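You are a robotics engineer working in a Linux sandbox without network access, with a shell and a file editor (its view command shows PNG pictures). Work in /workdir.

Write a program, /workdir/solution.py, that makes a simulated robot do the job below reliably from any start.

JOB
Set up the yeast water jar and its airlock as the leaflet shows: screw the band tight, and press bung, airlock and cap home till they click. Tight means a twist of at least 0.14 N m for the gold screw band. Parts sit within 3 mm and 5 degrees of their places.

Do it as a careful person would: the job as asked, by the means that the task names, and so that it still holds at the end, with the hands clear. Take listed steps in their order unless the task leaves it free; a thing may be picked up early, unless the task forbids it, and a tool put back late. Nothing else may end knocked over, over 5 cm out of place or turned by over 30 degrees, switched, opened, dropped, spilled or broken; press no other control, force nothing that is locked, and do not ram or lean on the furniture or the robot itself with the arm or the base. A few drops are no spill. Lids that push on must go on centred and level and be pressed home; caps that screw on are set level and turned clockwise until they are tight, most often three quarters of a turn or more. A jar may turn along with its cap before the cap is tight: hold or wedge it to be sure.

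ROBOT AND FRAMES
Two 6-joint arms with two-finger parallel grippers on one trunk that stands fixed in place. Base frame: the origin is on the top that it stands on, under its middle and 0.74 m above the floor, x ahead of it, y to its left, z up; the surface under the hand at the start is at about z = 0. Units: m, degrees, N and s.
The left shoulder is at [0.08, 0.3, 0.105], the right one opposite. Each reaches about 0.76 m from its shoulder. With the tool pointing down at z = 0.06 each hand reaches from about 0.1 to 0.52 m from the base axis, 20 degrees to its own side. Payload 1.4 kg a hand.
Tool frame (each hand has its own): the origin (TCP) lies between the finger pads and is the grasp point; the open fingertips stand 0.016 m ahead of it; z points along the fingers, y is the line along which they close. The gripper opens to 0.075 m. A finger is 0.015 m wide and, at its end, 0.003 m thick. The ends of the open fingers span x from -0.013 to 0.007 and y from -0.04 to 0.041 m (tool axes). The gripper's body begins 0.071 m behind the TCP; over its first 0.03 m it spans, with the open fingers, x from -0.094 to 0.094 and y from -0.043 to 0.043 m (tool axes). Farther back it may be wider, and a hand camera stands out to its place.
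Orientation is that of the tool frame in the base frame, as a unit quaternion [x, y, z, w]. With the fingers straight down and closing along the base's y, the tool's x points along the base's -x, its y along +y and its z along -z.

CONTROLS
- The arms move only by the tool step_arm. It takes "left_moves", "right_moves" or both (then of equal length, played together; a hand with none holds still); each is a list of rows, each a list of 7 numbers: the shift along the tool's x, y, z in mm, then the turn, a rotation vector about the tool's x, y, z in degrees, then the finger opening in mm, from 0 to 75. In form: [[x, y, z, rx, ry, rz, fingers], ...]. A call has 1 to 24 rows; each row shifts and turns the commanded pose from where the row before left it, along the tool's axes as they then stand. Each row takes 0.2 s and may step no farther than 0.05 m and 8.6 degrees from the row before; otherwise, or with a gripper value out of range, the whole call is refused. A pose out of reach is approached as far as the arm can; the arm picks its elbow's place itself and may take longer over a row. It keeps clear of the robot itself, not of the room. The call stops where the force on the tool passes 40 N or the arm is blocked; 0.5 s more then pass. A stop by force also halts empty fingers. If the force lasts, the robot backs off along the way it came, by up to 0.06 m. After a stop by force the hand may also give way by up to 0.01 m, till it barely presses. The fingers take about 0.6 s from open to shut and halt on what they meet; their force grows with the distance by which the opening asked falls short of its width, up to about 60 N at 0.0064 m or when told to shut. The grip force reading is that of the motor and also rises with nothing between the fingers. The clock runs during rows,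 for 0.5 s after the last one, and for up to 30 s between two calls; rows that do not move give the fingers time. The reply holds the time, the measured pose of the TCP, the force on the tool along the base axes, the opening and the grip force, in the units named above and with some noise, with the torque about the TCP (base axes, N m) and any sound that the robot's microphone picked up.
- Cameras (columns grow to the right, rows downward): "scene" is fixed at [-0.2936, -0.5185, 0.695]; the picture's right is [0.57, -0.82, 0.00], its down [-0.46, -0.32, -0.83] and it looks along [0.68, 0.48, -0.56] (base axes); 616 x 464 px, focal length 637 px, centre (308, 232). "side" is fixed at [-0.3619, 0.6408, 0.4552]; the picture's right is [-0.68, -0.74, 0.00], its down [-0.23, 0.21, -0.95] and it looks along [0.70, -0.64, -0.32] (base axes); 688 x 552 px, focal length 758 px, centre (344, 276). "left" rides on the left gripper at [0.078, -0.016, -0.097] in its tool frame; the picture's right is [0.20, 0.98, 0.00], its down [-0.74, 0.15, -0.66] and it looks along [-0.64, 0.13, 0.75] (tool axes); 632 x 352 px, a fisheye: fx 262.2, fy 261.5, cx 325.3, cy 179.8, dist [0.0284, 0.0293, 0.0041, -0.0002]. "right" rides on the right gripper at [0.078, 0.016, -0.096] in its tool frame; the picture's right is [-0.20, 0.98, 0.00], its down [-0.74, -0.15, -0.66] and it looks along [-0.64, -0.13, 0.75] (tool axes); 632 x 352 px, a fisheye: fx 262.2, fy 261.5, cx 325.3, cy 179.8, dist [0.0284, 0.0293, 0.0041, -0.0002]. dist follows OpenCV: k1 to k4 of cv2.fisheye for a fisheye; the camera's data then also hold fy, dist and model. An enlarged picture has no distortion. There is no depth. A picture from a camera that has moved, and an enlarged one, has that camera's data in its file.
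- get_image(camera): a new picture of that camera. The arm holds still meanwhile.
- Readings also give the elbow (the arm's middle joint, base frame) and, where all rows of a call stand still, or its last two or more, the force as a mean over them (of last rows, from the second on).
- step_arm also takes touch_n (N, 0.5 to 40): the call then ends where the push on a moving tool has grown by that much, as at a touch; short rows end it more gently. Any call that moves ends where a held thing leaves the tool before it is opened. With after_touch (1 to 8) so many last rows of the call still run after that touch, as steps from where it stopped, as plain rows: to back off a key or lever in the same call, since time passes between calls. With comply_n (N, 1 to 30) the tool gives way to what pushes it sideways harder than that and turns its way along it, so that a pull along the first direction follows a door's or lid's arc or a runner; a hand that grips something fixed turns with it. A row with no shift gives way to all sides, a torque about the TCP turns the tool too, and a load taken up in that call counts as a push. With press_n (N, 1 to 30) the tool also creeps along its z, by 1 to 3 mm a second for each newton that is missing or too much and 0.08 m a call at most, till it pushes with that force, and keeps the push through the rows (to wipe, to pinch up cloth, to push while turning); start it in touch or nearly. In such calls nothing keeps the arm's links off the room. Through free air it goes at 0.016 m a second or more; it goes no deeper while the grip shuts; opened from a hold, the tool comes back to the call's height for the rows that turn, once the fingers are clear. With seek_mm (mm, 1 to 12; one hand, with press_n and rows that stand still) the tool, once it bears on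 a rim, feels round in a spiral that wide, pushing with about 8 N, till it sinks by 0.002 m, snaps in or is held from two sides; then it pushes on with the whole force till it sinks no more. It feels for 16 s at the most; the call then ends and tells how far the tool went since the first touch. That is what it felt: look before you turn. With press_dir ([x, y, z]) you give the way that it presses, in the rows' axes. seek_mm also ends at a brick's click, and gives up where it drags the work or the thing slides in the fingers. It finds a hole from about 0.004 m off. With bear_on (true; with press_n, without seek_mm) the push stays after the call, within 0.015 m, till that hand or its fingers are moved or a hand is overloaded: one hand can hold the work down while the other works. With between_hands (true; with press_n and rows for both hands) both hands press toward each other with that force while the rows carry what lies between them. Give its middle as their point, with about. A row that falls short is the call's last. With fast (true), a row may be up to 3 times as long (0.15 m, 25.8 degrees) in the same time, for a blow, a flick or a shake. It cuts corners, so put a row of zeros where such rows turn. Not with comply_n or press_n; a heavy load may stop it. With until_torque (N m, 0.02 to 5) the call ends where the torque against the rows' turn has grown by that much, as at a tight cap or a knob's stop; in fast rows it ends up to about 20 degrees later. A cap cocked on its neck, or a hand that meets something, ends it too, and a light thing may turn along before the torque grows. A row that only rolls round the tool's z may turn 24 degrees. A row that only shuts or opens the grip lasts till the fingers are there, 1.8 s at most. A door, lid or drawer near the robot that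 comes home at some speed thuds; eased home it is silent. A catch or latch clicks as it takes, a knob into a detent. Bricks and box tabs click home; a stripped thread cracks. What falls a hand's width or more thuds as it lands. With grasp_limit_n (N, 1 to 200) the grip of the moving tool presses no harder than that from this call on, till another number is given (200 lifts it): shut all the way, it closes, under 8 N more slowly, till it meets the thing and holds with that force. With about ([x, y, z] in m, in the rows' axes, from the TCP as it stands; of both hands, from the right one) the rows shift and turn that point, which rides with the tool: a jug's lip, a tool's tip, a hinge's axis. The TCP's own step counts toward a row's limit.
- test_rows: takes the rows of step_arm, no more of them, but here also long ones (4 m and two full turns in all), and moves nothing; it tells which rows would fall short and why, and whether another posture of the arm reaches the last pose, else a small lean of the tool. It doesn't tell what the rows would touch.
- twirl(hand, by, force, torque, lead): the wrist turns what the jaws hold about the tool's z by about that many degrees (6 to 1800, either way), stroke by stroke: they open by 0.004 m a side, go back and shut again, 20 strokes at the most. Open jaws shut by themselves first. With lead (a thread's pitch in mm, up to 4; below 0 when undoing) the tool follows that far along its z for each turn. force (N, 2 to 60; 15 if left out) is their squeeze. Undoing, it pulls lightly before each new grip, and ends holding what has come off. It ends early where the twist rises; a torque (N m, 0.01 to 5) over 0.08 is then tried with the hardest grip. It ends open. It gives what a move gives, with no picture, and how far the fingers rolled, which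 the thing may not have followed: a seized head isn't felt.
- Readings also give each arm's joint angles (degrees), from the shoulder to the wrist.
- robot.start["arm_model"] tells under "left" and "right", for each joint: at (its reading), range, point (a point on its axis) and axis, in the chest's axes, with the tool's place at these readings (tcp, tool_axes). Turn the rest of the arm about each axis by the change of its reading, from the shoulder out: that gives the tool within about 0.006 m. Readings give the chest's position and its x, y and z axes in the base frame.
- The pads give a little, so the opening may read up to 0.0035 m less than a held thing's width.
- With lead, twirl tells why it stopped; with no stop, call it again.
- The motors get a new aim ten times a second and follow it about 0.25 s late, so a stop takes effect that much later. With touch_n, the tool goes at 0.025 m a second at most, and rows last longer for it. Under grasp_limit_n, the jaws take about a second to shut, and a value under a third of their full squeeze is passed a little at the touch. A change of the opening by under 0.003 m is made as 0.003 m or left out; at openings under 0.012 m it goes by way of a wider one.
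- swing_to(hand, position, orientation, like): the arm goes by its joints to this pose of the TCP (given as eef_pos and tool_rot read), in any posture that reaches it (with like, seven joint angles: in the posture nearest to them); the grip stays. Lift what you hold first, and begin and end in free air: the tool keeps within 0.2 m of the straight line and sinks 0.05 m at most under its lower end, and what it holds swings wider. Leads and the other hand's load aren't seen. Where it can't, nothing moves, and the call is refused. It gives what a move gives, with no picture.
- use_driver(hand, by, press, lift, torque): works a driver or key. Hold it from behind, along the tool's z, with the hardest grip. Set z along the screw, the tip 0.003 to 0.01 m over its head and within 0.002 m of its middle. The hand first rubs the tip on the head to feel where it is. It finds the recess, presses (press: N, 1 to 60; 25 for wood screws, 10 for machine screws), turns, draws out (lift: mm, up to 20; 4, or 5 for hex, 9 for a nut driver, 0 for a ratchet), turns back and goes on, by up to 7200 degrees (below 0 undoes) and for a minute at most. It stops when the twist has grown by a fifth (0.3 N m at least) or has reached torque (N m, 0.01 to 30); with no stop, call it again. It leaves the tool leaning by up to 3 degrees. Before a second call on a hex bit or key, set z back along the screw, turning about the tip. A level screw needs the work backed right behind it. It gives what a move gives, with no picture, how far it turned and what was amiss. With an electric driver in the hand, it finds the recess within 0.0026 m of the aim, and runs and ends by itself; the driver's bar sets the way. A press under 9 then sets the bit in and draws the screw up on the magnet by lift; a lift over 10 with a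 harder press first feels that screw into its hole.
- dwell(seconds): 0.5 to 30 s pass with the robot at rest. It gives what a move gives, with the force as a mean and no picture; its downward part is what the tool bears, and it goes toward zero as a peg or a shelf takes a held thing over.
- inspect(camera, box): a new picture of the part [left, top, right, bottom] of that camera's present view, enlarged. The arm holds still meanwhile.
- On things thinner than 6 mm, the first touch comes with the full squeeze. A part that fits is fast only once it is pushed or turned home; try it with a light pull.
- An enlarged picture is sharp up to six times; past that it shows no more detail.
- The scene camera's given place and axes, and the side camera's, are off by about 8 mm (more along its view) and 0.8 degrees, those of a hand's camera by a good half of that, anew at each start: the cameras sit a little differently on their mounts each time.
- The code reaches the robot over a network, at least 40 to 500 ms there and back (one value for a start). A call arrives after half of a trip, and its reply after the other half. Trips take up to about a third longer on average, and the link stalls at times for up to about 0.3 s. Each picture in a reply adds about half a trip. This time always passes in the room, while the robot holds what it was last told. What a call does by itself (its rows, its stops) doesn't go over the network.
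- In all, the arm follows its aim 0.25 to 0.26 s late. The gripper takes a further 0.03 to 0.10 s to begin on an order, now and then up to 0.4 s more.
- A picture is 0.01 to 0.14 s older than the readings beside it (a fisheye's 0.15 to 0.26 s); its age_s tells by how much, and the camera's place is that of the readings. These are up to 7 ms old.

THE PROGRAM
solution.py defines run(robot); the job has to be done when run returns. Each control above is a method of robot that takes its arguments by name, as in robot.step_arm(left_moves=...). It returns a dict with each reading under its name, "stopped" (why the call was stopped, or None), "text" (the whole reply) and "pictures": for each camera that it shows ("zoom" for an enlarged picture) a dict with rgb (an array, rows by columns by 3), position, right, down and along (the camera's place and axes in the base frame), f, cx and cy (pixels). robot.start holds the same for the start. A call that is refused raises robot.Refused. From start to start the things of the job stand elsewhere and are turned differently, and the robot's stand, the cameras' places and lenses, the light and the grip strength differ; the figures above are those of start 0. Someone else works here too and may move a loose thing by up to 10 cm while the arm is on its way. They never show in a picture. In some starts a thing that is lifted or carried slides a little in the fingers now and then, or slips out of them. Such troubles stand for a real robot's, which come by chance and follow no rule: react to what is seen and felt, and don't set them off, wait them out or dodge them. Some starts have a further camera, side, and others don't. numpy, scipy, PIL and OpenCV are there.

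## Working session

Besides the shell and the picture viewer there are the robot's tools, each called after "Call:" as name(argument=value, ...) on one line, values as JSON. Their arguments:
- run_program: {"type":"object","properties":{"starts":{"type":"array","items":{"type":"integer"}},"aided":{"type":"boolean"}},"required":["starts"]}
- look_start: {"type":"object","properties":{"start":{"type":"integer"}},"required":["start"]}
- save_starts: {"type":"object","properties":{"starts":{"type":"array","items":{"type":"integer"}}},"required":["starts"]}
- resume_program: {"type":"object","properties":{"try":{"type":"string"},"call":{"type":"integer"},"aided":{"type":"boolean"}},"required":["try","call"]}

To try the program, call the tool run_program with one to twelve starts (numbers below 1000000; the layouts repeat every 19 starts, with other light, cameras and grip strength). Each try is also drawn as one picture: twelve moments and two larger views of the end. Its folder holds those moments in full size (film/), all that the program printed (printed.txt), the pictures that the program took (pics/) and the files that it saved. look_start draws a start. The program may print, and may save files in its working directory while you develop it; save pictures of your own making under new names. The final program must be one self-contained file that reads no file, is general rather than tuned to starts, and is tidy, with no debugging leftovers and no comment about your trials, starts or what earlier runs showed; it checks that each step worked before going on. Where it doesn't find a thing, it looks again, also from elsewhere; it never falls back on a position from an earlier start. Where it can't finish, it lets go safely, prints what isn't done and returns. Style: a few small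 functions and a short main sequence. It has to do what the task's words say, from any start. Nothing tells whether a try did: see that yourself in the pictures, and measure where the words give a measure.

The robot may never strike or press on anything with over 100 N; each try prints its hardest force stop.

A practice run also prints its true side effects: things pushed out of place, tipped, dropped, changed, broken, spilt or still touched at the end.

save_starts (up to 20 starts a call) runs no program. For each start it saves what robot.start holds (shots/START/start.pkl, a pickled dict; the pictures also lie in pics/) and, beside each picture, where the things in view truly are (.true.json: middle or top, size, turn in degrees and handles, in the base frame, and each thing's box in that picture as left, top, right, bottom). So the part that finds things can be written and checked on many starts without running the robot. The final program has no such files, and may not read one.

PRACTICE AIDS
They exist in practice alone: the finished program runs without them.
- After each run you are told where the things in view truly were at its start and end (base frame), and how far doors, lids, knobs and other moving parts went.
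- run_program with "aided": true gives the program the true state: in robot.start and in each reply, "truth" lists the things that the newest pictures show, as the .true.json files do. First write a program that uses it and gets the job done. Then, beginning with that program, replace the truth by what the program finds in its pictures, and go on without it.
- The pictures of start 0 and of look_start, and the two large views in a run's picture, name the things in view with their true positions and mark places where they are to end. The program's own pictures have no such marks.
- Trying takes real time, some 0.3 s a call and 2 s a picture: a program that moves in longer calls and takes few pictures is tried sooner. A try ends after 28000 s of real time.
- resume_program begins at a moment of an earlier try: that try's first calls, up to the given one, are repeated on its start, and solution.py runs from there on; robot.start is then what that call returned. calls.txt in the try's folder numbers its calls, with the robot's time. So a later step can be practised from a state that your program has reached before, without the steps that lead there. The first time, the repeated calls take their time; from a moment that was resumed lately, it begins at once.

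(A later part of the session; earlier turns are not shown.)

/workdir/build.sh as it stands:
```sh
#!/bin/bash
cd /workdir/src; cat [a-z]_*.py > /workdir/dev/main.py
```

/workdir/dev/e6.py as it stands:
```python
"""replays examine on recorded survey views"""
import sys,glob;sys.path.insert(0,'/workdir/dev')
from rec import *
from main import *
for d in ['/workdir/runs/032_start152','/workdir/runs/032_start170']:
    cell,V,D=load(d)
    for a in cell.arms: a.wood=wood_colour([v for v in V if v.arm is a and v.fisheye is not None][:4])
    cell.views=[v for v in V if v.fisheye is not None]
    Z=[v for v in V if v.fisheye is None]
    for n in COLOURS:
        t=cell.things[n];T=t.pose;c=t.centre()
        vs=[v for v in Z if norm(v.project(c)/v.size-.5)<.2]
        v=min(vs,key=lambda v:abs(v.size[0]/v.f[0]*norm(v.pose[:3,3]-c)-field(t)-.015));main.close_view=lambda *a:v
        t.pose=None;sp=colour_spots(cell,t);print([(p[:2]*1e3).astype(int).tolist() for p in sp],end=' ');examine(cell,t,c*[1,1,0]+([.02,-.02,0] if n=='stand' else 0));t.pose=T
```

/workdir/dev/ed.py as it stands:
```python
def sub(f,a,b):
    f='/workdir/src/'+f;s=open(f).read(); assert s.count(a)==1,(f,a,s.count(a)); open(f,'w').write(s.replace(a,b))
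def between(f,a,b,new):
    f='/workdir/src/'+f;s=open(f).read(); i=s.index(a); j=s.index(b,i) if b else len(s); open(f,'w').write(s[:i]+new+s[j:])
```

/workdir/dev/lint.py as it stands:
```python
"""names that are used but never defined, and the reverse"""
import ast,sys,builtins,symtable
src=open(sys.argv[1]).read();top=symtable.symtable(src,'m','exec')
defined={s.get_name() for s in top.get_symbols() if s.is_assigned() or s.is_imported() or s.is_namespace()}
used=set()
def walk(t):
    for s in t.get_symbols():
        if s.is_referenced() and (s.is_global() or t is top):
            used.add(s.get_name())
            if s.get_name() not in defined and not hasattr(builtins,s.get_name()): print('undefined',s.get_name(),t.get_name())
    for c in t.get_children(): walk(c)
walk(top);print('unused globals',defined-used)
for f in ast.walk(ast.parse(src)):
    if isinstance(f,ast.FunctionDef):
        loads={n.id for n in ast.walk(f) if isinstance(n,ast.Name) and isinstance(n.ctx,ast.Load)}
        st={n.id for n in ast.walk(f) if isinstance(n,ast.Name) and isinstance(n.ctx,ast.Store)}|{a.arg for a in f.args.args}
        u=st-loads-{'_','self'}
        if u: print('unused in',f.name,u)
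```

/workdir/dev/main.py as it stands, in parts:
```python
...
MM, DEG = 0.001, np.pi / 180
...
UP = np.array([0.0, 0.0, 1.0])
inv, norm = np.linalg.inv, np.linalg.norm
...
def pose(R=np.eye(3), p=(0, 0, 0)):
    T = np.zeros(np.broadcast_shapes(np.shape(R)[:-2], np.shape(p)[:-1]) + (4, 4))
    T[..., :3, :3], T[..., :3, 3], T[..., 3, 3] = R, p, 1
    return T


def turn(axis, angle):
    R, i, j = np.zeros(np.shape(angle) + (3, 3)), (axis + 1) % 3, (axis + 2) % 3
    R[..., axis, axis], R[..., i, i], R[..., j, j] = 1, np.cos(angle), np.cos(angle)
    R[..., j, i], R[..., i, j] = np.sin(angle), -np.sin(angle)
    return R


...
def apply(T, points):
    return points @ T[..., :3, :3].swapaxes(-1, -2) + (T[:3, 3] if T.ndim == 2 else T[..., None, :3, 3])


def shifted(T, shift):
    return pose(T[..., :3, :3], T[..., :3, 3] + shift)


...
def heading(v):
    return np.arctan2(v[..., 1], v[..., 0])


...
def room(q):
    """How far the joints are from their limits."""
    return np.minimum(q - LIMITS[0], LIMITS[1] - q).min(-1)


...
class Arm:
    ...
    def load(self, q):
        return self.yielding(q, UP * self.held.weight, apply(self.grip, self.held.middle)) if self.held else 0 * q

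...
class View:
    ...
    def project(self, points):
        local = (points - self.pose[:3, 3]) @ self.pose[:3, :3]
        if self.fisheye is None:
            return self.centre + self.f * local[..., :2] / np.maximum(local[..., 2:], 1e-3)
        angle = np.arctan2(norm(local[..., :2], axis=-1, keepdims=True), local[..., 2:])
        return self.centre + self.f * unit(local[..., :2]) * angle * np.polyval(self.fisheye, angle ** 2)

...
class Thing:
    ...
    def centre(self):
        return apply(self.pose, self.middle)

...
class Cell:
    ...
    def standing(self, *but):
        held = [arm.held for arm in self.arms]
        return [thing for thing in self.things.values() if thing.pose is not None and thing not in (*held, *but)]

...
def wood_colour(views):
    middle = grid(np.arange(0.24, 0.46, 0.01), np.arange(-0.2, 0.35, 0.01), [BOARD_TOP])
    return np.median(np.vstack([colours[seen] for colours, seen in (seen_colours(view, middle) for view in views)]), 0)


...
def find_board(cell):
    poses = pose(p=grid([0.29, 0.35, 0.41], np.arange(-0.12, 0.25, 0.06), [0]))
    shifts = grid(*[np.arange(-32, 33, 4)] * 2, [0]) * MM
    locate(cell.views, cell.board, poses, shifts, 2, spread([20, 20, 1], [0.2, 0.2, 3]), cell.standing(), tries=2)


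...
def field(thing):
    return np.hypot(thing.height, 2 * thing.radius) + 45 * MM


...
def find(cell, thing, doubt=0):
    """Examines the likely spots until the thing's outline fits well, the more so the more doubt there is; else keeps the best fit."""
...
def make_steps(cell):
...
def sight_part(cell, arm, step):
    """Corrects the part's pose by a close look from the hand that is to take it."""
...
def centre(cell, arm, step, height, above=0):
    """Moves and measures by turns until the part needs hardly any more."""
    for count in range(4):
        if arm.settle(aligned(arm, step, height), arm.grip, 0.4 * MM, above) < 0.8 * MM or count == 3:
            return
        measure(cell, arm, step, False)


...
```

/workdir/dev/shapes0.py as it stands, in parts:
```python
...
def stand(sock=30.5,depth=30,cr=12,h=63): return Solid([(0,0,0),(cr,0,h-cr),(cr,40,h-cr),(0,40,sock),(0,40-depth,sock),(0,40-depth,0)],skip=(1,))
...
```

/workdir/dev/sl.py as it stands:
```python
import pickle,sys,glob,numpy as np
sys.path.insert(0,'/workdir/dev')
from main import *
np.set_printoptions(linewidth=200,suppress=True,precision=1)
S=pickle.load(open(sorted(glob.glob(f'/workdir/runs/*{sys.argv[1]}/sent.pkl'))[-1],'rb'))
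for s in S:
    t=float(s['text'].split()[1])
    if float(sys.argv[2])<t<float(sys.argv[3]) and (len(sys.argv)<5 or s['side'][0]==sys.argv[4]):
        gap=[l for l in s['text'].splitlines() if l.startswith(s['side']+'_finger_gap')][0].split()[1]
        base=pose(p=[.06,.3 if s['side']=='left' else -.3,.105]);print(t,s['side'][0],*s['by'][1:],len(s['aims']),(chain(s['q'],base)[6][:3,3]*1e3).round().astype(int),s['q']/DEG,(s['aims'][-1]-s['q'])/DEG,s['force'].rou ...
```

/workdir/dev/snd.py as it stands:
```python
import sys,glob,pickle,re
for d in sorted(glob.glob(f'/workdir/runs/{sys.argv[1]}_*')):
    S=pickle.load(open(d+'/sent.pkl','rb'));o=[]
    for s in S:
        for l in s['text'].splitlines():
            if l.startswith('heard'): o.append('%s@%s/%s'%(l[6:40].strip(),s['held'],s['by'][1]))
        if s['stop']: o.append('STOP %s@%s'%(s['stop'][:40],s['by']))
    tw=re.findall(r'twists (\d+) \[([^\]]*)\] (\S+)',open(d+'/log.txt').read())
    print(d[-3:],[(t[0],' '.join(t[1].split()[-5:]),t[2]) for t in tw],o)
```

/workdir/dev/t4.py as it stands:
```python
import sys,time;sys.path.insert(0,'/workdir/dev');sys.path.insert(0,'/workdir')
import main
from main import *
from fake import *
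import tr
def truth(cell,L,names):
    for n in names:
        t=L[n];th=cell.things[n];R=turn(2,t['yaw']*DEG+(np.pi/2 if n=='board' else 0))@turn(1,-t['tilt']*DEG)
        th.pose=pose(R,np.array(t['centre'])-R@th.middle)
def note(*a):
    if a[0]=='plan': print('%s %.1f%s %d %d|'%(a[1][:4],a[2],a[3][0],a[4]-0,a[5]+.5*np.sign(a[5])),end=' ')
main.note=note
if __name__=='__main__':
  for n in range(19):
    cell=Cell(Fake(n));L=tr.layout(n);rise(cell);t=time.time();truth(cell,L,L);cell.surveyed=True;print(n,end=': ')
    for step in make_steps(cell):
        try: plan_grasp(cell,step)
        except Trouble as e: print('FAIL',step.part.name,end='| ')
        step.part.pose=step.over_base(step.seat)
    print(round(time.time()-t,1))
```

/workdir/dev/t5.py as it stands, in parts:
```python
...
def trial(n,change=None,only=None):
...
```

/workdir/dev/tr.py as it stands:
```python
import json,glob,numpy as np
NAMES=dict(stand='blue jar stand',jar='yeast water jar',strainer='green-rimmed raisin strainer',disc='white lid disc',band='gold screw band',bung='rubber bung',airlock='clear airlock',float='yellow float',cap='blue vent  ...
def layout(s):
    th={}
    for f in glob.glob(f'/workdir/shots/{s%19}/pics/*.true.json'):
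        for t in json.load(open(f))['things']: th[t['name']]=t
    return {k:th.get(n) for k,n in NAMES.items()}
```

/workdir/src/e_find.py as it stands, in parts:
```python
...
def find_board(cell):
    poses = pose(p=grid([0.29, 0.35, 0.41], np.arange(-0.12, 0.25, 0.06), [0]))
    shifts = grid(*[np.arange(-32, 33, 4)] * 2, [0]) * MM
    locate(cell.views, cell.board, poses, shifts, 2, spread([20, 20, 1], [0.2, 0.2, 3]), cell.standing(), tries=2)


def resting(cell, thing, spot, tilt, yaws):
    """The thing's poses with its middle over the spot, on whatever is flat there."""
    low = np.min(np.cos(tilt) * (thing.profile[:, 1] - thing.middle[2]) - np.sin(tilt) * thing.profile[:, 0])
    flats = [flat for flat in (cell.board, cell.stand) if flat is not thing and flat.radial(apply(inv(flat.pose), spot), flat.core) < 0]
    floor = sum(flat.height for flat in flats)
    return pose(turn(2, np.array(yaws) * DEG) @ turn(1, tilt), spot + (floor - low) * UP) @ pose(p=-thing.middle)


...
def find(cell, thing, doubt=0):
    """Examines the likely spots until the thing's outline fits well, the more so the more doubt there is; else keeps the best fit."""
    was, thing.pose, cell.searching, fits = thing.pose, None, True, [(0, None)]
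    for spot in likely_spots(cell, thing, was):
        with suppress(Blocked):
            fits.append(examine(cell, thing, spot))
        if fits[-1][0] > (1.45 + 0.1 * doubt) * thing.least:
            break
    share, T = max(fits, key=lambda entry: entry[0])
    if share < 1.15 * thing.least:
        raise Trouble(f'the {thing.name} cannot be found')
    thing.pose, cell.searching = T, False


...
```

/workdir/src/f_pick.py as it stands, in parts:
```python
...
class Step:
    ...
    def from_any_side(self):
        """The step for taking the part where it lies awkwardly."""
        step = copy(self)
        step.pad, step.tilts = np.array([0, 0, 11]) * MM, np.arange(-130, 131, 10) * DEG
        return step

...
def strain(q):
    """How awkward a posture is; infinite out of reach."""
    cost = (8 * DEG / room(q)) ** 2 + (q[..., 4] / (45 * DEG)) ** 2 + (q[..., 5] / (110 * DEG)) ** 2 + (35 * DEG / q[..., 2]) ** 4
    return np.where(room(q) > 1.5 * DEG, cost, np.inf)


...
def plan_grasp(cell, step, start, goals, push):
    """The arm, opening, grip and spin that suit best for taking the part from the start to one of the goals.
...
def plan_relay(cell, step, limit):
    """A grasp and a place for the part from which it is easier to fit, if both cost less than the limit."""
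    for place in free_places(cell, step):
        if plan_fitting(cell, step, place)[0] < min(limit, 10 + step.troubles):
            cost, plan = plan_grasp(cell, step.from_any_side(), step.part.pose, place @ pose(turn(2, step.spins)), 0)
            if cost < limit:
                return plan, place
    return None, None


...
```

```bash
cd /workdir; grep -H "^TROUBLE" runs/02[4-9]*/log.txt runs/03*/log.txt | sed 's/runs\///; s/\/log.txt:TROUBLE//; s/; the commanded.*//' | cut -c1-150 | uniq -c; cd dev; python3 sl.py 176 795 812 r;  python3 sl.py 189 915 932 r
```

```text
      1 027_start134 cap the cap is not seen over the airlock
      1 027_start134 cap row 2 steps farther than a row can; nothing moved
      1 027_start134 cap the left arm stopped: stopped in row 3 (left hand): the force on the tool passed its limit at 40 N (the readings are from after the s
      1 027_start134 cap the airlock is not where it was
      2 027_start135 disc the disc is not between the fingers
      1 027_start136 strainer the strainer cannot be set there as it is held
      1 027_start136 band the band cannot be set there as it is held
      1 027_start136 cap the cap is not where it was
      1 027_start137 strainer the left arm stopped: stopped in row 7 (left hand): the held thing left the tool
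      1 027_start137 disc the disc is not between the fingers
      1 027_start137 bung the bung is not seen over the disc
      2 027_start137 bung the bung cannot be found
      4 027_start137 bung no hand can take the bung as it lies
      2 027_start138 band the band cannot be set there as it is held
      1 027_start138 airlock the right arm stopped: stopped in row 6 (right hand): the held thing left the tool
      1 027_start138 airlock the right arm cannot reach that far
      1 027_start139 cap the cap is not where it was
      2 027_start140 bung the right arm stopped: out of reach
      1 027_start142 jar the right arm stopped: stopped in row 5 (right hand): the held thing left the tool
      7 027_start142 band the band cannot be set there as it is held
      1 027_start144 band the right arm cannot reach that far
      6 027_start144 float the float is not between the fingers
      1 027_start147 band the band cannot be set there as it is held
      1 027_start150 jar the left arm stopped: stopped in row 5 (left hand): the held thing left the tool
      1 027_start150 bung the bung cannot be set there as it is held
      1 027_start150 cap the cap is not seen over the airlock
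      2 027_start150 cap the left arm stopped: out of reach
      4 027_start150 cap the cap cannot be found
      1 027_start151 band the left arm stopped: stopped in row 7 (left hand): the held thing left the tool
      1 027_start151 band the left arm cannot reach that far
      7 027_start151 float no hand can take the float as it lies
      1 032_start152 strainer the strainer is not where it was
      5 032_start152 disc no hand can take the disc as it lies
      1 032_start156 disc the disc is not where it was
      4 032_start160 bung the left arm has no free way
      1 032_start160 bung the disc is not where it was
      3 032_start160 bung the left arm cannot reach that far
      1 033_start173 jar the jar is not between the fingers
      1 033_start174 cap the cap is not where it was
      1 033_start175 strainer the right arm stopped: out of reach
      1 033_start176 airlock the right arm stopped: stopped in row 10 (right hand): the held thing left the tool
      1 033_start177 cap no hand can take the cap as it lies
      1 033_start178 airlock the airlock is not between the fingers
      1 033_start189 airlock the right arm stopped: stopped in row 1 (right hand): the held thing left the tool
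795.2 r nudge settle 3 [347 -97  55] [ 46.4   4.6 120.7  29.   13.9 -41.5] [-0.   0.1  0.1  0.2  0.1  0.1] [1 0 0] 0.0539 
796.4 r nudge settle 3 [347 -97  55] [ 46.5   4.7 120.7  29.1  14.  -41.3] [-0.  -0.   0.   0.1 -0.  -0.1] [0 1 1] 0.0539 
797.2 r sink take 1 [347 -97  54] [ 46.5   4.7 120.8  29.   14.  -41.3] [-0.   1.  -0.1  0.1  0.  -0. ] [-1 -1  1] 0.0539 
797.9 r sink take 1 [346 -97  52] [ 46.6   5.2 120.8  29.   14.  -41.3] [-0.1  1.1 -0.1  0.1 -0.   0. ] [-1 -1  0] 0.0539 
798.7 r sink take 1 [346 -97  49] [ 46.6   5.7 120.8  29.   13.9 -41.3] [-0.1  1.  -0.1  0.1  0.1  0. ] [ 0 -1  0] 0.0539 
799.4 r sink take 1 [346 -98  48] [ 46.6   5.7 120.8  29.   14.  -41.3] [-0.1  1.1 -0.1  0.1  0.   0. ] [-1 -1  0] 0.0539 
800.2 r sink take 1 [346 -98  46] [ 46.5   6.1 120.8  29.   13.9 -41.4] [ 0.   0.9 -0.1  0.1  0.1  0.1] [-1 -1  1] 0.0539 
802.5 r take pick 1 [346 -98  46] [ 46.5   6.1 120.8  29.   13.9 -41.3] [-0.   0.9 -0.   0.1  0.1  0. ] [-1  0  0] 0.0368 
805.1 r go withdraw 6 [346 -98  84] [ 46.5   3.7 114.3  38.2  14.  -41.4] [-0.  -1.5 -1.1  1.3 -0.  -0. ] [ 0  0 -2] 0.0368 
808.2 r go travel 10 [270 -65  93] [ 46.4   3.6 107.8  51.5  -3.4   0.2] [ 0.1 -0.3 -1.   0.7 -0.6  1. ] [ 0 -1 -2] 0.0253 stopped in row 10 (right hand): the held thing left the tool; the commanded pose is now the measured one
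809.7 r free_hands recover 1 [270 -65  92] [ 46.4   3.6 107.8  51.5  -3.3   0.2] [-0.1 -0.  -0.   0.  -0.1 -0. ] [0 0 0] 0.0 
810.5 r let_go free_hands 1 [270 -65  92] [ 46.4   3.6 107.8  51.5  -3.3   0.2] [0. 0. 0. 0. 0. 0.] [-1  0  0] 0.0 
811.6 r let_go free_hands 1 [270 -65  92] [ 46.4   3.6 107.8  51.5  -3.3   0.2] [0. 0. 0. 0. 0. 0.] [0 0 0] 0.0542 
915.5 r nudge settle 3 [ 443 -266   43] [ 11.7  28.7  87.4  60.    3.3 -51.5] [-0.1  0.   0.  -0.2  0.1 -0.1] [ 0 -1  0] 0.054 
916.5 r sink take 1 [ 443 -266   43] [ 11.6  28.7  87.5  59.9   3.3 -51.5] [ 0.   1.  -0.1  0.1  0.  -0. ] [-1  0  0] 0.054 
917.5 r sink take 1 [ 443 -266   42] [ 11.6  28.9  87.5  59.9   3.3 -51.5] [ 0.1  1.5 -0.1  0.1  0.  -0. ] [-1  0  1] 0.054 
918.5 r sink take 1 [ 442 -266   38] [ 11.7  29.5  87.5  60.    3.3 -51.5] [-0.   1.4 -0.1  0.   0.   0. ] [-2  0  0] 0.054 
919.5 r sink take 1 [ 442 -266   37] [ 11.6  29.6  87.5  60.    3.3 -51.5] [ 0.   1.5 -0.1  0.   0.   0. ] [-1  1  1] 0.054 
920.5 r sink take 1 [ 442 -266   36] [ 11.7  29.8  87.5  60.    3.3 -51.5] [-0.   1.5 -0.1  0.   0.   0. ] [-2  0  1] 0.054 
922.7 r take pick 1 [ 441 -266   34] [ 11.7  30.1  87.5  59.9   3.3 -51.5] [-0.   1.1 -0.1  0.1  0.   0. ] [ 0 -1  2] 0.0374 
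925.6 r go withdraw 5 [ 440 -267   69] [ 11.6  29.3  80.9  68.4   3.3 -51.5] [ 0.  -1.3 -1.4  1.  -0.  -0.1] [-1  0 -2] 0.0374 
926.8 r go travel 18 [ 439 -267   71] [ 11.6  29.3  80.4  69.1   3.3 -51.5] [ 13.  -38.1  34.4 -77.3 -45.5  47.1] [1 0 0] 0.0168 stopped in row 1 (right hand): the held thing left the tool; the commanded pose is now the measured one
928.8 r free_hands recover 1 [ 439 -267   70] [ 11.7  29.3  80.5  69.    3.3 -51.5] [-0.  -0.  -0.1  0.1 -0.   0. ] [0 0 0] 0.0 
929.9 r let_go free_hands 1 [ 439 -267   70] [ 11.7  29.3  80.5  69.    3.3 -51.5] [0. 0. 0. 0. 0. 0.] [ 0  1 -1] 0.0 
931.4 r let_go free_hands 1 [ 439 -267   70] [ 11.7  29.3  80.5  69.    3.3 -51.5] [0. 0. 0. 0. 0. 0.] [0 0 0] 0.0542 
```

```bash
cd /workdir; cat > /tmp/p.py <<'EOF'
import sys;sys.path.insert(0,'/workdir/dev')
from ed import *
sub('f_pick.py','''            cost, plan = plan_grasp(cell, step.from_any_side(), step.part.pose, place @ pose(turn(2, step.spins)), 0)
            if cost < limit:
                return plan, place
''','''            for hold in (step, step.from_any_side()):
                cost, plan = plan_grasp(cell, hold, step.part.pose, place @ pose(turn(2, step.spins)), 0)
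                if cost < limit:
                    return plan, place
''')
sub('f_pick.py','''    cost = (8 * DEG / room(q)) ** 2 + (q[..., 4] / (45 * DEG)) ** 2 + (q[..., 5] / (110 * DEG)) ** 2 + (35 * DEG / q[..., 2]) ** 4
    return np.where(room(q) > 1.5 * DEG, cost, np.inf)''','''    swing, _, elbow, _, yaw, roll = np.moveaxis(q / DEG, -1, 0)
    cost = (8 * DEG / room(q)) ** 2 + (swing / 80) ** 8 + (35 / elbow) ** 4 + (yaw / 45) ** 2 + (roll / 110) ** 2
    return np.where(room(q) > 1.5 * DEG, cost, np.inf)''')
sub('e_find.py','''cell.standing(), tries=2)
''','''cell.standing(), tries=2)
    cell.board.pose = pose(turn(2, heading(cell.board.pose[:3, 0])), cell.board.pose[:3, 3] * [1, 1, 0])
''')
sub('e_find.py','''    thing.pose, cell.searching = T, False
''','''    ideal = resting(cell, thing, apply(T, thing.middle) * [1, 1, 0], np.arccos(np.clip(T[2, 2], -1, 1)), [0])[0]
    sunk = (apply(ideal, thing.middle) - apply(T, thing.middle))[2]
    thing.pose, cell.searching = shifted(T, UP * np.clip(sunk, 0, 3 * MM)), False
''')
EOF
python3 /tmp/p.py; ./build.sh; cat dev/drift.py; python3 dev/drift.py 032; python3 dev/drift.py 033; python3 dev/snd.py 033
```

```text
import sys,glob,re,numpy as np
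for d in sorted(glob.glob(f'/workdir/runs/{sys.argv[1]}_*')):
    out=[];ref=None;cur=None
    for l in open(d+'/log.txt'):
        w=l.split()
        if l.startswith('check'): cur=w[1];out.append('| '+cur[:4]+':')
        elif l.startswith(('CHECK','spot')): cur=None
        elif cur and 'truth' in l:
            p=np.array(re.findall(r'-?\d+\.?\d*',l)[:2],float)
            if w[1]=='stand': ref=p
            elif ref is not None and (w[1] in('disc','airlock','float') ): out.append('%s(%d,%d)'%(w[1][0],*(p-ref)))
    print(d[-3:],' '.join(out[2:]))
152 | disc: d(1,-1) | band: d(0,0) | bung: d(1,-1) | airl: a(1,0) | airl: a(0,0) | floa: a(0,0) f(1,-1) | cap: a(1,-1) f(2,-2)
153 | disc: d(1,0) | band: d(0,0) | bung: d(2,-1) | airl: a(1,0) | floa: a(1,0) f(2,1) | cap: a(1,0) f(2,1)
156 | disc: d(1,1) | band: d(0,1) | bung: d(1,2) | airl: a(2,2) | airl: a(0,-1) | floa: a(0,-1) f(2,1) | cap: a(2,1) f(3,3)
160 | disc: d(2,0) | band: d(0,0)
161 | disc: d(0,-1) | band: d(1,-1) | bung: d(1,-1) | airl: a(2,0) | airl: a(0,0) | floa: a(0,0) f(1,-1) | cap: a(2,-1) f(4,-2)
162 | disc: d(2,-2) | band: d(0,-1) | bung: d(1,-1) | airl: a(2,-1) | airl: a(1,-1) | floa: a(2,0) f(1,-1) | cap: a(2,0) f(1,-1)
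163 | disc: d(1,1) | band: d(0,1) | bung: d(1,1) | airl: a(1,1) | floa: a(1,1) f(2,0) | cap: a(1,1) f(3,1)
164 | disc: d(1,1) | band: d(1,0) | bung: d(2,-1) | airl: a(2,0) | floa: a(2,0) f(3,1) | cap: a(2,-1) f(3,-1)
165 | disc: d(1,0) | band: d(1,1) | bung: d(2,0) | airl: a(1,0) | floa: a(1,0) f(1,0) | cap: a(2,1) f(2,1)
167 | disc: d(1,-1) | band: d(0,0) | bung: d(1,-1) | airl: a(1,0) | floa: a(1,0) f(1,0) | cap: a(1,1) f(1,1)
168 | disc: d(1,-1) | band: d(0,-1) | bung: d(1,-1) | airl: a(1,1) | airl: a(0,1) | floa: a(0,1) f(1,1) | cap: a(1,0) f(2,0)
170 | disc: d(1,-1) | band: d(0,0) | bung: d(1,-2) | airl: a(1,-1) | airl: a(0,-1) | floa: a(0,-1) f(0,0) | cap: a(1,-2) f(1,-1)
171 | disc: d(1,-2) | band: d(1,0) | bung: d(2,-1) | airl: a(1,-1) | airl: a(0,-1) | floa: a(0,-1) f(0,-2) | cap: a(0,-1) f(1,-2)
173 
174 | disc: d(0,0) | band: d(1,-1) | bung: d(1,-1) | airl: a(2,0) | airl: a(0,1) | floa: a(0,1) f(1,1)
175 
176 | disc: d(2,-2) | band: d(0,0) | bung: d(1,-1)
177 | disc: d(2,-1) | band: d(1,0) | bung: d(2,-1) | airl: a(1,-1) | floa: a(1,-2) f(1,-2)
178 | disc: d(1,-1) | band: d(1,-1) | bung: d(2,0)
179 | disc: d(2,-1) | band: d(0,0) | bung: d(2,-1) | airl: a(1,0) | airl: a(0,1) | floa: a(0,1) f(0,1) | cap: a(1,0) f(1,0)
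185 | disc: d(0,1) | band: d(-1,0) | bung: d(1,1) | airl: a(0,2) | airl: a(-1,0) | floa: a(-1,-1) f(-1,-1) | cap: a(0,0) f(0,0)
187 | disc: d(2,0) | band: d(0,0) | bung: d(1,-1) | airl: a(2,1) | airl: a(2,1) | floa: a(2,1) f(1,0) | cap: a(2,0) f(1,0)
188 | disc: d(2,-1) | band: d(0,0) | bung: d(2,-1) | airl: a(2,0) | airl: a(1,0) | floa: a(1,0) f(2,-1) | cap: a(2,0) f(3,-1)
189 | disc: d(2,-1) | band: d(1,0) | bung: d(1,-1)
171 [('139', '23 26 27 28 47', '-4.02')] ['snap@bung/work', 'snap@airlock/work', 'snap@cap/work']
173 [] []
174 [('137', '22 27 28 28 64', '-9.26')] ['snap@bung/work', 'snap@airlock/work']
175 [] ["STOP out of reach@['play', 'nudge', 'settle']"]
176 [('138', '17 18 25 27 51', '-7.29')] ['snap@bung/work', "STOP stopped in row 10 (right hand): the held@['play', 'go', 'travel']"]
177 [('144', '24 25 30 31 43', '-2.08')] ['snap@bung/work', 'snap@airlock/work']
178 [('137', '25 28 28 30 51', '-7.29')] ['snap@bung/work']
179 [('136', '18 26 26 28 52', '-8.89')] ['snap@bung/work', 'snap@airlock/work', 'snap@cap/work']
185 [('137', '18 25 31 28 72', '-9.32')] ['snap@bung/work', 'snap@airlock/work', 'snap@cap/work']
187 [('136', '23 27 27 30 65', '-3.91')] ['snap@bung/work', 'snap@airlock/work', 'snap@cap/work']
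188 [('137', '24 28 25 28 61', '-9.63')] ['snap@bung/work', 'snap@airlock/work', 'snap@cap/work']
189 [('137', '24 25 27 34 67', '-9.64')] ['snap@bung/work', "STOP stopped in row 1 (right hand): the held @['play', 'go', 'travel']"]
```

```bash
cd /workdir; for f in runs/03[23]_*/log.txt; do awk -v s=${f:14:3} '/CHECKPOINT float/{p=1} /CHECKPOINT cap/{p=0} p&&/^ refine/{a=b;b=$0} p&&/^plan/{pl=$4" "$6} p&&/^check/{sub(/.*on base/,"",a);sub(/.*on base/,"",b);print s,pl,"before",a,"after",b}' $f; done | sed 's/  */ /g'; python3 - <<'EOF'
import json,glob
f=sorted(glob.glob('/workdir/shots/0/pics/*scene.true.json'))
d=json.load(open(f[0]));print(d if isinstance(d,dict) else [t for t in d if 'float' in t['name']])
EOF
```

```text
152 left 45.0 before [ 0.2 0.07 52.55 0.09 -0.18 -5.79] after [-1.02 0.26 27.6 0.4 0.3 -5.87]
153 left 90.0 before [ -0.48 -0.15 53.64 0.32 -0.19 125.8 ] after [ -1.14 -0.91 27.31 0.35 -0.31 125.63]
156 left 50.0 before [ 0.24 0.99 53.58 -1.24 -0.97 -96.85] after [ 0.17 -0.16 27.81 -0.22 0.44 -96.76]
161 left 45.0 before [ 0.79 0.01 53.4 -0.09 -0.61 0.77] after [-0.71 0.3 27.34 0. 0.03 0.84]
162 right 55.0 before [-0.24 -1.18 53.37 -0.64 0.96 71.93] after [-0.44 -0.52 27.78 0.28 -0.3 71.98]
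163 left 50.0 before [-0.04 -0.3 53.58 -0.58 0.88 40.67] after [ 0.73 1.13 27.39 0.39 0.28 40.56]
164 left 45.0 before [ -0.74 0.54 50.21 -2.3 0.74 150.36] after [ -0.27 -1.06 26.62 -0.58 0.66 150.39]
165 left 45.0 before [ 0.45 -0.12 53.58 -0.12 0.44 -125.68] after [ -0.17 -0.34 27.32 0.59 -1.73 -125.91]
167 left 45.0 before [ 0.31 -0.13 52.3 -0.21 -0.13 30.52] after [-0.82 0.33 27.61 0.29 0.2 30.58]
168 left 90.0 before [ 0.4 1.17 52.35 0.23 -3.56 -0.91] after [-1.41 0.04 26.68 0. -0.14 -1.13]
170 left 90.0 before [ 0.41 -0.31 53.5 -0.76 -1.25 0.45] after [-1.07 -0.06 27.25 0.09 0.92 0.37]
171 left 45.0 before [ 0.65 0.38 52.91 0.26 -0.56 -0.47] after [ 0.06 -0.5 27.18 -0.5 0.72 -0.57]
174 left 45.0 before [ 0.04 0.24 53.73 -0.35 0.26 -5.88] after [ 0.23 0.7 26.69 -0.07 -0.21 -6.09]
177 left 45.0 before [ -0. -0.01 52.62 0.41 0.23 -125.98] after [ -0.16 0.2 26.76 -0.01 0.24 -125.95]
179 left 45.0 before [ 0.55 0.01 53.12 -0.16 0.77 0.48] after [-0.39 0.17 27.07 -0.03 -0.48 0.36]
185 left 55.0 before [ 0.4 -0.59 53.8 -0.38 -0.06 -85.01] after [ -0.14 0.03 26.41 -0.55 -0.59 -85.04]
187 left 90.0 before [ 0.49 -0.22 53.5 -0.52 -0.92 -0.53] after [-0.6 -0.12 26.86 0.34 -0.29 -0.61]
188 left 45.0 before [-0.09 0.38 53.43 0.19 1.14 0.03] after [ 0.72 -0.14 26.69 0.01 0.15 0.46]
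{'time_s': 0.0, 'things': [{'name': 'blue jar stand', 'centre': [0.335, 0.037, 0.032], 'size': [0.13, 0.13, 0.04], 'yaw': 177.0, 'tilt': 0, 'foot_top_z': [0.012, 0.052], 'box': [202, 250, 309, 333]}, {'name': 'yeast water jar', 'centre': [0.444, 0.188, 0.075], 'size': [0.058, 0.058, 0.126], 'yaw': 178.0, 'tilt': 0, 'foot_top_z': [0.012, 0.138], 'box': [207, 177, 251, 250]}, {'name': 'green-rimmed raisin strainer', 'centre': [0.225, 0.233, 0.027], 'size': [0.046, 0.046, 0.029], 'yaw': -21.0, 'tilt': 0, 'foot_top_z': [0.012, 0.041], 'box': [110, 269, 139, 296]}, {'name': 'white lid disc', 'centre': [0.31, 0.33, 0.022], 'size': [0.046, 0.046, 0.02], 'yaw': -90.0, 'tilt': 0, 'foot_top_z': [0.012, 0.032], 'box': [114, 236, 139, 253]}, {'name': 'yellow float', 'centre': [0.25, -0.186, 0.03], 'size': [0.024, 0.024, 0.035], 'yaw': -43.0, 'tilt': 0, 'foot_top_z': [0.012, 0.047], 'box': [331, 364, 348, 393]}, {'name': 'gold screw band', 'centre': [0.385, 0.278, 0.022], 'size': [0.057, 0.057, 0.02], 'yaw': -8.0, 'tilt': 0, 'foot_top_z': [0.012, 0.033], 'box': [159, 222, 190, 247]}, {'name': 'rubber bung', 'centre': [0.212, 0.076, 0.024], 'size': [0.028, 0.028, 0.023], 'yaw': -100.0, 'tilt': 0, 'foot_top_z': [0.012, 0.035], 'box': [177, 314, 196, 333]}, {'name': 'clear airlock', 'centre': [0.344, -0.156, 0.031], 'size': [0.038, 0.038, 0.075], 'yaw': 12.0, 'tilt': 90, 'foot_top_z': [0.012, 0.05], 'box': [337, 316, 363, 357]}, {'name': 'blue vent cap', 'centre': [0.344, -0.229, 0.018], 'size': [0.045, 0.045, 0.012], 'yaw': -39.0, 'tilt': 0, 'foot_top_z': [0.012, 0.024], 'box': [404, 352, 414, 371]}, {'name': 'airlock rest', 'centre': [0.41, -0.095, 0.023], 'size': [0.07, 0.07, 0.022], 'yaw': -90.0, 'tilt': 0, 'foot_top_z': [0.012, 0.034], 'box': [318, 277, 368, 323]}, {'name': 'airlock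 board', 'centre': [0.37, 0.07, 0.006], 'size': [0.84, 0.34, 0.012], 'yaw': -90.0, 'tilt': 0, 'foot_top_z': [0.0, 0.012], 'box': [46, 179, 522, 464]}, {'name': 'airlock leaflet', 'centre': [0.645, -0.17, 0.133], 'size': [0.42, 0.193, 0.265], 'yaw': -90.0, 'tilt': 0, 'foot_top_z': [0.0, 0.265], 'box': [326, 91, 608, 331]}, {'name': 'napkin', 'centre': [0.548, -0.566, 0.026], 'corners': [[0.467, -0.635, 0.035], [0.609, -0.662, 0.004], [0.69, -0.5, 0.003], [0.479, -0.483, 0.011]], 'top_z': 0.079, 'own_corners': [[0.475, -0.494, 0.001], [0.531, -0.618, 0.001], [0.5, -0.659, 0.01], [0.69, -0.5, 0.003]], 'lies_open': 0.23, 'box': [597, 351, 616, 394]}, {'name': 'dark trug handle', 'centre': [0.425, 0.69, 0.008], 'size': [0.314, 0.024, 0.016], 'yaw': -90.0, 'tilt': 0, 'foot_top_z': [0.0, 0.016], 'box': [56, 167, 108, 198]}, {'name': 'trug', 'centre': [0.593, 0.667, 0.065], 'size': [0.3, 0.262, 0.129], 'yaw': -93.0, 'tilt': 0, 'foot_top_z': [0.0, 0.129], 'box': [60, 93, 192, 189]}]}
```

```bash
cd /workdir; sed "s/w\[1\] in('disc','airlock','float')/True/; s/w\[1\]\[0\]/w[1][:2]/; s/out\[2:\]/out/" dev/drift.py > dev/drift2.py; python3 dev/drift2.py 033 | cut -c1-330; grep -A3 "^check" runs/033_start188/log.txt | cut -c1-110 | tail -32
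```

```text
171 | jar: ja(1,0) | stra: ja(1,0) st(1,0) | disc: ja(1,0) st(1,-1) di(1,-2) | band: st(0,0) di(1,0) ba(0,0) | bung: di(2,-1) ba(0,0) bu(2,-1) | airl: ba(0,0) bu(1,-1) ai(1,-1) | airl: ba(0,0) bu(0,-1) ai(0,-1) | floa: bu(0,-1) ai(0,-1) fl(0,-2) | cap: ai(0,-1) fl(1,-2) ca(0,-1)
173 
174 | jar: ja(0,0) | stra: ja(0,0) st(-1,0) | disc: ja(0,0) st(0,0) di(0,0) | band: st(0,0) di(1,-1) ba(0,0) | bung: di(1,-1) ba(0,0) bu(1,-1) | airl: ba(0,0) bu(2,0) ai(2,0) | airl: ba(0,0) bu(0,1) ai(0,1) | floa: bu(0,1) ai(0,1) fl(1,1)
175 | jar: ja(1,0)
176 | jar: ja(1,0) | stra: ja(1,0) st(1,0) | disc: ja(1,0) st(1,-1) di(2,-2) | band: st(0,0) di(0,0) ba(0,0) | bung: di(1,-1) ba(0,0) bu(1,-1)
177 | jar: ja(1,0) | stra: ja(1,0) st(1,0) | disc: ja(1,0) st(1,0) di(2,-1) | band: st(1,0) di(1,0) ba(0,0) | bung: di(2,-1) ba(0,0) bu(2,-1) | airl: ba(0,0) bu(1,-1) ai(1,-1) | floa: bu(1,-2) ai(1,-2) fl(1,-2)
178 | jar: ja(0,0) | stra: ja(0,0) st(0,-1) | disc: ja(0,0) st(0,-1) di(1,-1) | band: st(1,0) di(1,-1) ba(0,0) | bung: di(2,0) ba(0,0) bu(2,0)
179 | jar: ja(1,0) | stra: ja(1,0) st(1,0) | disc: ja(1,0) st(1,0) di(2,-1) | band: st(0,0) di(0,0) ba(1,0) | bung: di(2,-1) ba(1,0) bu(2,-1) | airl: ba(1,0) bu(1,0) ai(1,0) | airl: ba(1,0) bu(0,1) ai(0,1) | floa: bu(0,1) ai(0,1) fl(0,1) | cap: ai(1,0) fl(1,0) ca(1,0)
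185 | jar: ja(0,0) | stra: ja(0,0) st(0,-1) | disc: ja(0,0) st(0,1) di(0,1) | band: st(-1,0) di(-1,0) ba(0,0) | bung: di(1,1) ba(0,0) bu(1,1) | airl: ba(0,0) bu(1,1) ai(0,2) | airl: ba(0,0) bu(-1,0) ai(-1,0) | floa: bu(-1,-1) ai(-1,-1) fl(-1,-1) | cap: ai(0,0) fl(0,0) ca(0,0)
187 | jar: ja(0,0) | stra: ja(0,0) st(1,0) | disc: ja(0,0) st(1,0) di(2,0) | band: st(0,0) di(0,0) ba(0,0) | bung: di(1,-1) ba(0,0) bu(1,-1) | airl: ba(0,0) bu(2,1) ai(2,1) | airl: ba(0,0) bu(2,1) ai(2,1) | floa: bu(2,1) ai(2,1) fl(1,0) | cap: ai(2,0) fl(1,0) ca(2,0)
188 | jar: ja(0,0) | stra: ja(0,0) st(1,0) | disc: ja(0,0) st(1,0) di(2,-1) | band: st(0,0) di(0,0) ba(0,0) | bung: di(2,-1) ba(0,0) bu(2,-1) | airl: ba(0,0) bu(2,0) ai(2,0) | airl: ba(0,0) bu(1,0) ai(1,0) | floa: bu(1,0) ai(1,0) fl(2,-1) | cap: ai(2,0) fl(3,-1) ca(2,0)
189 | jar: ja(0,-1) | stra: ja(0,-1) st(1,0) | disc: ja(0,-1) st(1,-1) di(2,-1) | band: st(0,0) di(1,0) ba(0,0) | bung: di(1,-1) ba(0,0) bu(1,-1)
   truth strainer [351. 170. 141.] 0 believed [358.86 172.1  141.59] 0.01
   truth disc [352. 169. 159.] 0 believed [359.25 171.84 159.44] 0.32
--
check band [ 0.24 -0.16  0.36] True True
   truth strainer [350. 170. 141.] 0 believed [358.9  172.24 141.59] 0.01
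   truth disc [350. 170. 159.] 0 believed [359.01 172.08 159.89] 0.01
   truth band [350. 170. 151.] 0 believed [359.09 171.91 151.38] 0.36
--
check bung [0.99 0.03 1.7 ] True True
   truth disc [352. 169. 159.] 0 believed [358.98 171.86 159.91] 0.01
   truth band [350. 170. 151.] 0 believed [358.94 171.93 151.52] 0.01
   truth bung [352. 169. 169.] 0 believed [360.21 171.48 169.44] 1.69
--
check airlock [1.32 1.09 0.17] False False
   truth band [350. 170. 151.] 0 believed [358.94 171.93 151.52] 0.01
   truth bung [352. 170. 169.] 0 believed [358.98 171.86 169.41] 0.01
   truth airlock [352. 170. 199.] 0 believed [360.37 171.7  200.5 ] 0.16
--
check airlock [ 1.38 -0.34  0.16] True True
   truth band [350. 170. 151.] 0 believed [358.94 171.93 151.52] 0.01
   truth bung [351. 170. 168.] 0 believed [358.98 171.86 169.41] 0.01
   truth airlock [351. 170. 198.] 0 believed [360.24 171.99 199.07] 0.17
--
check float [0.73 0.69 0.16] True True
   truth bung [351. 170. 168.] 0 believed [358.98 171.86 169.41] 0.01
   truth airlock [351. 170. 198.] 0 believed [358.97 171.86 199.41] 0.01
   truth float [352. 169. 206.] 0 believed [359.6  171.41 206.1 ] 0.15
--
check cap [0.24 0.   0.07] True True
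   truth airlock [352. 170. 198.] 0 believed [358.97 171.86 199.41] 0.01
   truth float [353. 169. 206.] 0 believed [359.56 171.43 205.41] 0.01
   truth cap [352. 170. 232.] 0 believed [359.09 172.08 232.91] 0.07
```

```bash
cd /workdir; python3 dev/lint.py dev/main.py; cat dev/t5.py; export OMP_NUM_THREADS=1; cd dev; timeout 500 python3 t5.py 4 6 2>&1 | cut -c1-200 | tail -30
```

```text
unused globals {'run'}
from t4 import *
def truth(cell,L,names):
    for n in names:
        t=L[n];th=cell.things[n];yaw=t['yaw']*DEG+(np.pi/2 if n=='board' else 0)
        if n=='float' and t['tilt']>45: yaw=wrap(yaw+np.pi/2,np.pi)
        R=turn(2,yaw)@turn(1,-t['tilt']*DEG)
        th.pose=pose(R,np.array(t['centre'])-R@th.middle)
main.locate=lambda *a,**k:1
def measure(cell,arm,step,rough): step.part.pose=arm.tool()@arm.grip
main.measure=measure
def check(cell,arm,step): step.part.pose=step.over_base(step.seat);return 1
main.check=check
def press(arm,step):
    o=arm.overreach(arm.q,bearing(arm,aligned(arm,step,step.seat),21));print('ov%d'%(o*1e3),end='|');return o<(.135 if upright(arm) else .1)
main.press=press
_bear=main.bear
main.bear=lambda arm,step,h,f:_bear(arm,step,h,0)
main.sideways=lambda *a:0
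Arm.look=lambda *a:None
_j=Arm.jaws
W=[0]
def jaws(s,o,f=0): _j(s,o or W[0],f)
Arm.jaws=jaws
def note(*a):
    if a[0]=='plan' and (a[1] in('airlock','cap') or a[2]>8): print(a[1][:3],'%.0f'%a[2],*([a[3][0]+'%d'%round(a[5]),'o%d h%d a%d'%(a[4],a[6],a[7])*(a[1]=='airlock')] if len(a)>3 else []),end='|')
main.note=note
def screw(cell,arm,step): cell.park(cell.other(arm));return True
main.screw=screw
main.find=main.find_stack=lambda *a:0
main.look_on_base=lambda *a:False
def trial(n,change=None,only=None):
    cell=Cell(Fake(n));L=tr.layout(n);rise(cell);t=time.time();truth(cell,L,L);print(n,end=': ');cell.troubles=(Trouble,)
    if change: change(cell)
    ok=True
    for step in make_steps(cell):
        W[0]=step.width;step.part.weight=0
        if only in (None,step.part.name) and not assemble(cell,step): print('FAIL',step.part.name);ok=False
        step.part.pose=step.over_base(step.seat);cell.stack.append(step.part)
    free_hands(cell,step)
    print(' ',round(time.time()-t),int(cell.arms[0].robot.t),flush=True);return ok
if __name__=='__main__':
    for n in map(int,sys.argv[1:]) if sys.argv[1:] else range(19): trial(n)
4: Traceback (most recent call last):
  File "/workdir/dev/t5.py", line 42, in <module>
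    for n in map(int,sys.argv[1:]) if sys.argv[1:] else range(19): trial(n)
                                                                   ~~~~~^^^
  File "/workdir/dev/t5.py", line 37, in trial
    if only in (None,step.part.name) and not assemble(cell,step): print('FAIL',step.part.name);ok=False
                                             ~~~~~~~~^^^^^^^^^^^
  File "/workdir/dev/main.py", line 1583, in assemble
    work(cell, step)
    ~~~~^^^^^^^^^^^^
  File "/workdir/dev/main.py", line 1508, in work
    arm = take_again(cell, hold) if again else pick(cell, step)
                                               ~~~~^^^^^^^^^^^^
  File "/workdir/dev/main.py", line 1291, in pick
    take(cell, step, *plan)
    ~~~~^^^^^^^^^^^^^^^^^^^
  File "/workdir/dev/main.py", line 1194, in take
    sight_part(cell, arm, step)
    ~~~~~~~~~~^^^^^^^^^^^^^^^^^
  File "/workdir/dev/main.py", line 1176, in sight_part
    poses = shifted(expected, np.arange(-6, 7, 3)[:, None] * MM * unit(middle - view.pose[:3, 3]))
                                                                                ^^^^^^^^^
AttributeError: 'NoneType' object has no attribute 'pose'
```

```bash
cd /workdir/dev; sed -i 's/^main.sideways=.*/main.sight_part=lambda *a:0/' t5.py; cat > t8.py <<'EOF'
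"""all layouts, with calibration-like offsets"""
from t5 import *
rng=np.random.default_rng(int(sys.argv[1]))
def change(cell):
    D=pose(turn(2,rng.normal(0,1)*DEG),np.r_[rng.normal(0,7,2),0]*MM)
    for t in cell.things.values():
        t.pose=D@t.pose
        if t not in (cell.board,cell.stand): t.pose=shifted(t.pose,np.r_[rng.normal(0,2.5,2),max(0,rng.normal(0,1.5))]*MM)
for n in range(19): trial(n,change)
EOF
export OMP_NUM_THREADS=1; (timeout 570 python3 t8.py 1 > /tmp/a.txt 2>&1 & timeout 570 python3 t8.py 2 > /tmp/b.txt 2>&1; wait); cat /tmp/a.txt /tmp/b.txt | cut -c1-220
```

```text
0: ov68|air 7 l70 o54 h52 a0|ov145|air 3 l40 o54 h67 a0|ov101|cap 4 l40 |ov101|  14 417
1: ov65|air 12 l-55 o44 h65 a-2|ov100|air 3 l40 o54 h67 a0|ov100|cap 4 l35 |ov83|  21 439
2: ov93|air 7 r75 o54 h52 a0|ov163|air 3 l40 o54 h67 a0|ov112|cap 5 l40 |ov112|  11 404
3: str 8 r35 |ov66|air 7 r-55 o54 h52 a0|ov109|air 3 l40 o54 h67 a0|ov103|cap 4 r40 |ov102|  16 419
4: ov72|air 7 r75 o54 h52 a0|ov150|air 3 r40 o54 h67 a0|ov102|cap 4 r40 |ov101|  14 412
5: ov69|air inf|air 7 r75 o54 h52 a0|air inf|air 8 r90 o44 h52 a2|air 7 r75 o54 h52 a0|ov155|air 3 l40 o54 h67 a0|ov102|flo 12 l90 |cap 4 r40 |ov109|  29 444
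6: ov74|air 7 l-50 o54 h52 a0|ov111|air 3 l40 o54 h67 a0|ov106|cap inf|cap 4 l40 |cap 2 r20 |cap 4 l40 |ov106|  14 456
7: ov91|air 7 r75 o54 h52 a0|ov155|air 3 l40 o54 h67 a0|ov105|cap 4 r40 |ov108|  13 416
8: ov64|air 7 l80 o54 h52 a0|ov145|air 3 l40 o54 h67 a0|ov99|cap 4 l40 |ov96|  14 450
9: ov61|air 7 r80 o54 h52 a0|ov169|air 3 l40 o54 h67 a0|ov97|cap 4 r40 |ov111|  20 412
10: ov89|air 8 r75 o54 h52 a0|ov162|air 3 l40 o54 h67 a0|ov108|cap 5 l40 |ov109|  13 407
11: ov70|air 7 r-55 o54 h52 a0|ov108|air 3 r40 o54 h67 a0|ov103|cap 4 r40 |ov103|  17 414
12: ov89|air 8 r-55 o54 h52 a0|ov121|air 3 l40 o54 h67 a0|ov108|cap 4 r40 |ov109|  14 409
13: ov69|air 7 l-55 o54 h52 a0|ov103|air 3 l40 o54 h67 a0|ov105|cap 4 r40 |ov107|  15 418
14: ov70|air 19 r90 o44 h38 a2|air 7 l75 o54 h52 a0|air 16 r90 o44 h38 a2|air 6 r100 o54 h52 a0|air 7 l75 o54 h52 a0|ov164|air 3 r40 o54 h67 a0|ov102|cap 4 r40 |ov102|  22 446
15: ov71|air 7 r-55 o54 h52 a0|ov114|air 3 l40 o54 h67 a0|ov103|cap 4 r40 |ov106|  16 406
16: ov94|air 6 r60 o54 h52 a0|ov162|air 3 l40 o54 h67 a0|ov112|cap 4 l40 |ov111|  11 419
17: ov62|air 5 l35 o54 h52 a0|ov86|cap 4 l40 |ov95|  12 413
18: ov69|air 7 r80 o54 h52 a0|ov149|air 3 l40 o54 h67 a0|ov103|flo inf|flo inf|flo inf|flo inf|flo inf|flo inf|flo inf|flo inf|flo inf|flo inf|flo inf|flo inf|flo inf|flo inf|flo 25 l110 |cap 4 r35 |ov86|  49 438
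0: ov68|air 7 l70 o54 h52 a0|ov147|air 3 l40 o54 h67 a0|ov104|cap 4 r40 |ov106|  14 414
1: ov66|air 12 l-60 o44 h65 a-2|ov99|cap 4 l35 |ov84|  18 396
2: ov91|air 8 r75 o54 h52 a0|ov154|air 3 l40 o54 h67 a0|ov111|cap 5 l40 |ov111|  12 407
3: str 9 r35 |ov66|air 7 r-55 o54 h52 a0|ov109|air 3 l40 o54 h67 a0|ov102|cap 4 r35 |ov88|  19 416
4: ov73|air 8 r75 o54 h52 a0|ov142|air 3 r40 o54 h67 a0|ov103|cap 4 r40 |ov102|  16 418
5: ov71|air 15 r90 o44 h38 a2|air 7 r75 o54 h52 a0|air 12 r90 o44 h38 a2|air 7 r75 o54 h52 a0|ov155|air 3 l40 o54 h67 a0|ov104|cap 4 r40 |ov108|  26 445
6: ov73|air 8 l-55 o54 h52 a0|ov111|air 3 l40 o54 h67 a0|ov105|cap inf|cap 4 l40 |cap 2 r20 |cap 4 l40 |ov105|  14 454
7: ov91|air 7 r75 o54 h52 a0|ov154|air 3 l40 o54 h67 a0|ov106|cap 4 r40 |ov108|  12 412
8: ov65|air 7 l80 o54 h52 a0|ov149|air 3 l40 o54 h67 a0|ov100|cap 4 l40 |ov98|  14 444
9: ov60|air 7 r80 o54 h52 a0|ov161|air 3 l40 o54 h67 a0|ov95|cap 4 l35 |ov79|  20 422
10: ov88|air 8 l-60 o54 h52 a0|ov113|air 3 l40 o54 h67 a0|ov107|cap 4 l40 |ov107|  15 421
11: ov67|air 7 r-55 o54 h52 a0|ov105|air 3 r40 o54 h67 a0|ov103|cap 4 r35 |ov86|  14 415
12: ov89|air 8 r-60 o54 h52 a0|ov117|air 3 l40 o54 h67 a0|ov107|cap 4 r40 |ov109|  13 413
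13: ov67|air 7 l-50 o54 h52 a0|ov101|air 3 l40 o54 h67 a0|ov103|cap 4 l40 |ov100|  13 411
14: ov70|air 20 r90 o44 h38 a2|air 7 l75 o54 h52 a0|air 17 r90 o44 h38 a2|air 5 r100 o54 h52 a0|air 7 l75 o54 h52 a0|ov165|air 3 r40 o54 h67 a0|ov106|cap 4 r40 |ov102|  21 447
15: ov73|air 7 r-60 o54 h52 a0|ov111|air 3 l40 o54 h67 a0|ov106|cap 4 r40 |ov105|  15 415
16: ov94|air 6 r60 o54 h52 a0|ov160|air 3 l40 o54 h67 a0|ov111|cap 4 l40 |ov111|  11 413
17: ov62|air 4 l35 o54 h52 a0|ov86|cap 4 l40 |ov95|  13 412
18: ov68|air 7 r80 o54 h52 a0|ov152|air 3 l40 o54 h67 a0|ov102|flo inf|flo inf|flo inf|flo inf|flo inf|flo inf|flo inf|flo inf|flo inf|flo inf|flo inf|flo inf|flo inf|flo inf|flo 17 l110 |cap 4 r35 |ov86|  47 436
```

```bash
cd /workdir; cp dev/wrapper.py solution.py; cp dev/main.py dev/main_034.py; rm -f cp/17[3-8]_* cp/189_*; cd dev; sed -i "s/cell,V,D=load(d)/cell,V,D=load(d)/" e6.py; timeout 300 python3 - <<'EOF'
import sys,glob;sys.path.insert(0,'/workdir/dev')
from rec import *
from main import *
cell,V,D=load('/workdir/runs/033_start177')
for a in cell.arms: a.wood=wood_colour([v for v in V if v.arm is a and v.fisheye is not None][:4])
cell.views=[v for v in V if v.fisheye is not None];find_board(cell);print(cell.board.pose)
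Z=[v for v in V if v.fisheye is None]
for n in ('cap','airlock','jar','stand'):
    t=cell.things[n];T=t.pose;c=t.centre()
    vs=[v for v in Z if norm(v.project(c)/v.size-.5)<.2]
    v=min(vs,key=lambda v:abs(v.size[0]/v.f[0]*norm(v.pose[:3,3]-c)-field(t)-.015));main.close_view=lambda *a:v
    find(cell,t);print(n,c/MM,t.centre()/MM)
    if n=='airlock':
        main.SHOW=lambda *a:0;v.arm.look=lambda *a:v;sight_part(cell,v.arm,make_steps(cell)[5]) if False else 0
        s=make_steps(cell)[5];cell.bung.pose=cell.stand.pose;sight_part(cell,v.arm,s)
EOF
```

```text
[[ 1.   -0.02  0.    0.36]
 [ 0.02  1.    0.    0.07]
 [ 0.    0.    1.    0.  ]
 [ 0.    0.    0.    1.  ]]
spot cap [ 461.66 -249.48] [0.84 0.35 0.4 ]
cap [ 461.66 -249.48   16.75] [ 461.64 -249.51   18.06]
spot airlock [ 408.38 -192.14] [0.13 0.41 0.18 0.12]
airlock [ 408.38 -192.14   26.09] [ 408.37 -192.14   29.08]
pregrasp 0.45 [ 3.07  0.03  0.16  0.14 -0.21  0.01] [10.9  10.45 78.47 81.06  1.64 43.65] 1.0
spot jar [473.62 246.82] [0.53]
jar [473.62 246.82  75.33] [473.65 246.82  75.29]
spot stand [409.31  81.84] [0.88]
stand [409.31  81.84  32.  ] [409.78  81.56  32.26]
```

```bash
cd /workdir; sed -i 's/np.clip(sunk, 0, 3 \* MM)/np.clip(sunk, 0, 6 * MM)/' src/e_find.py; ./build.sh; cp dev/main.py dev/main_034.py
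```

```text
(no output)
```

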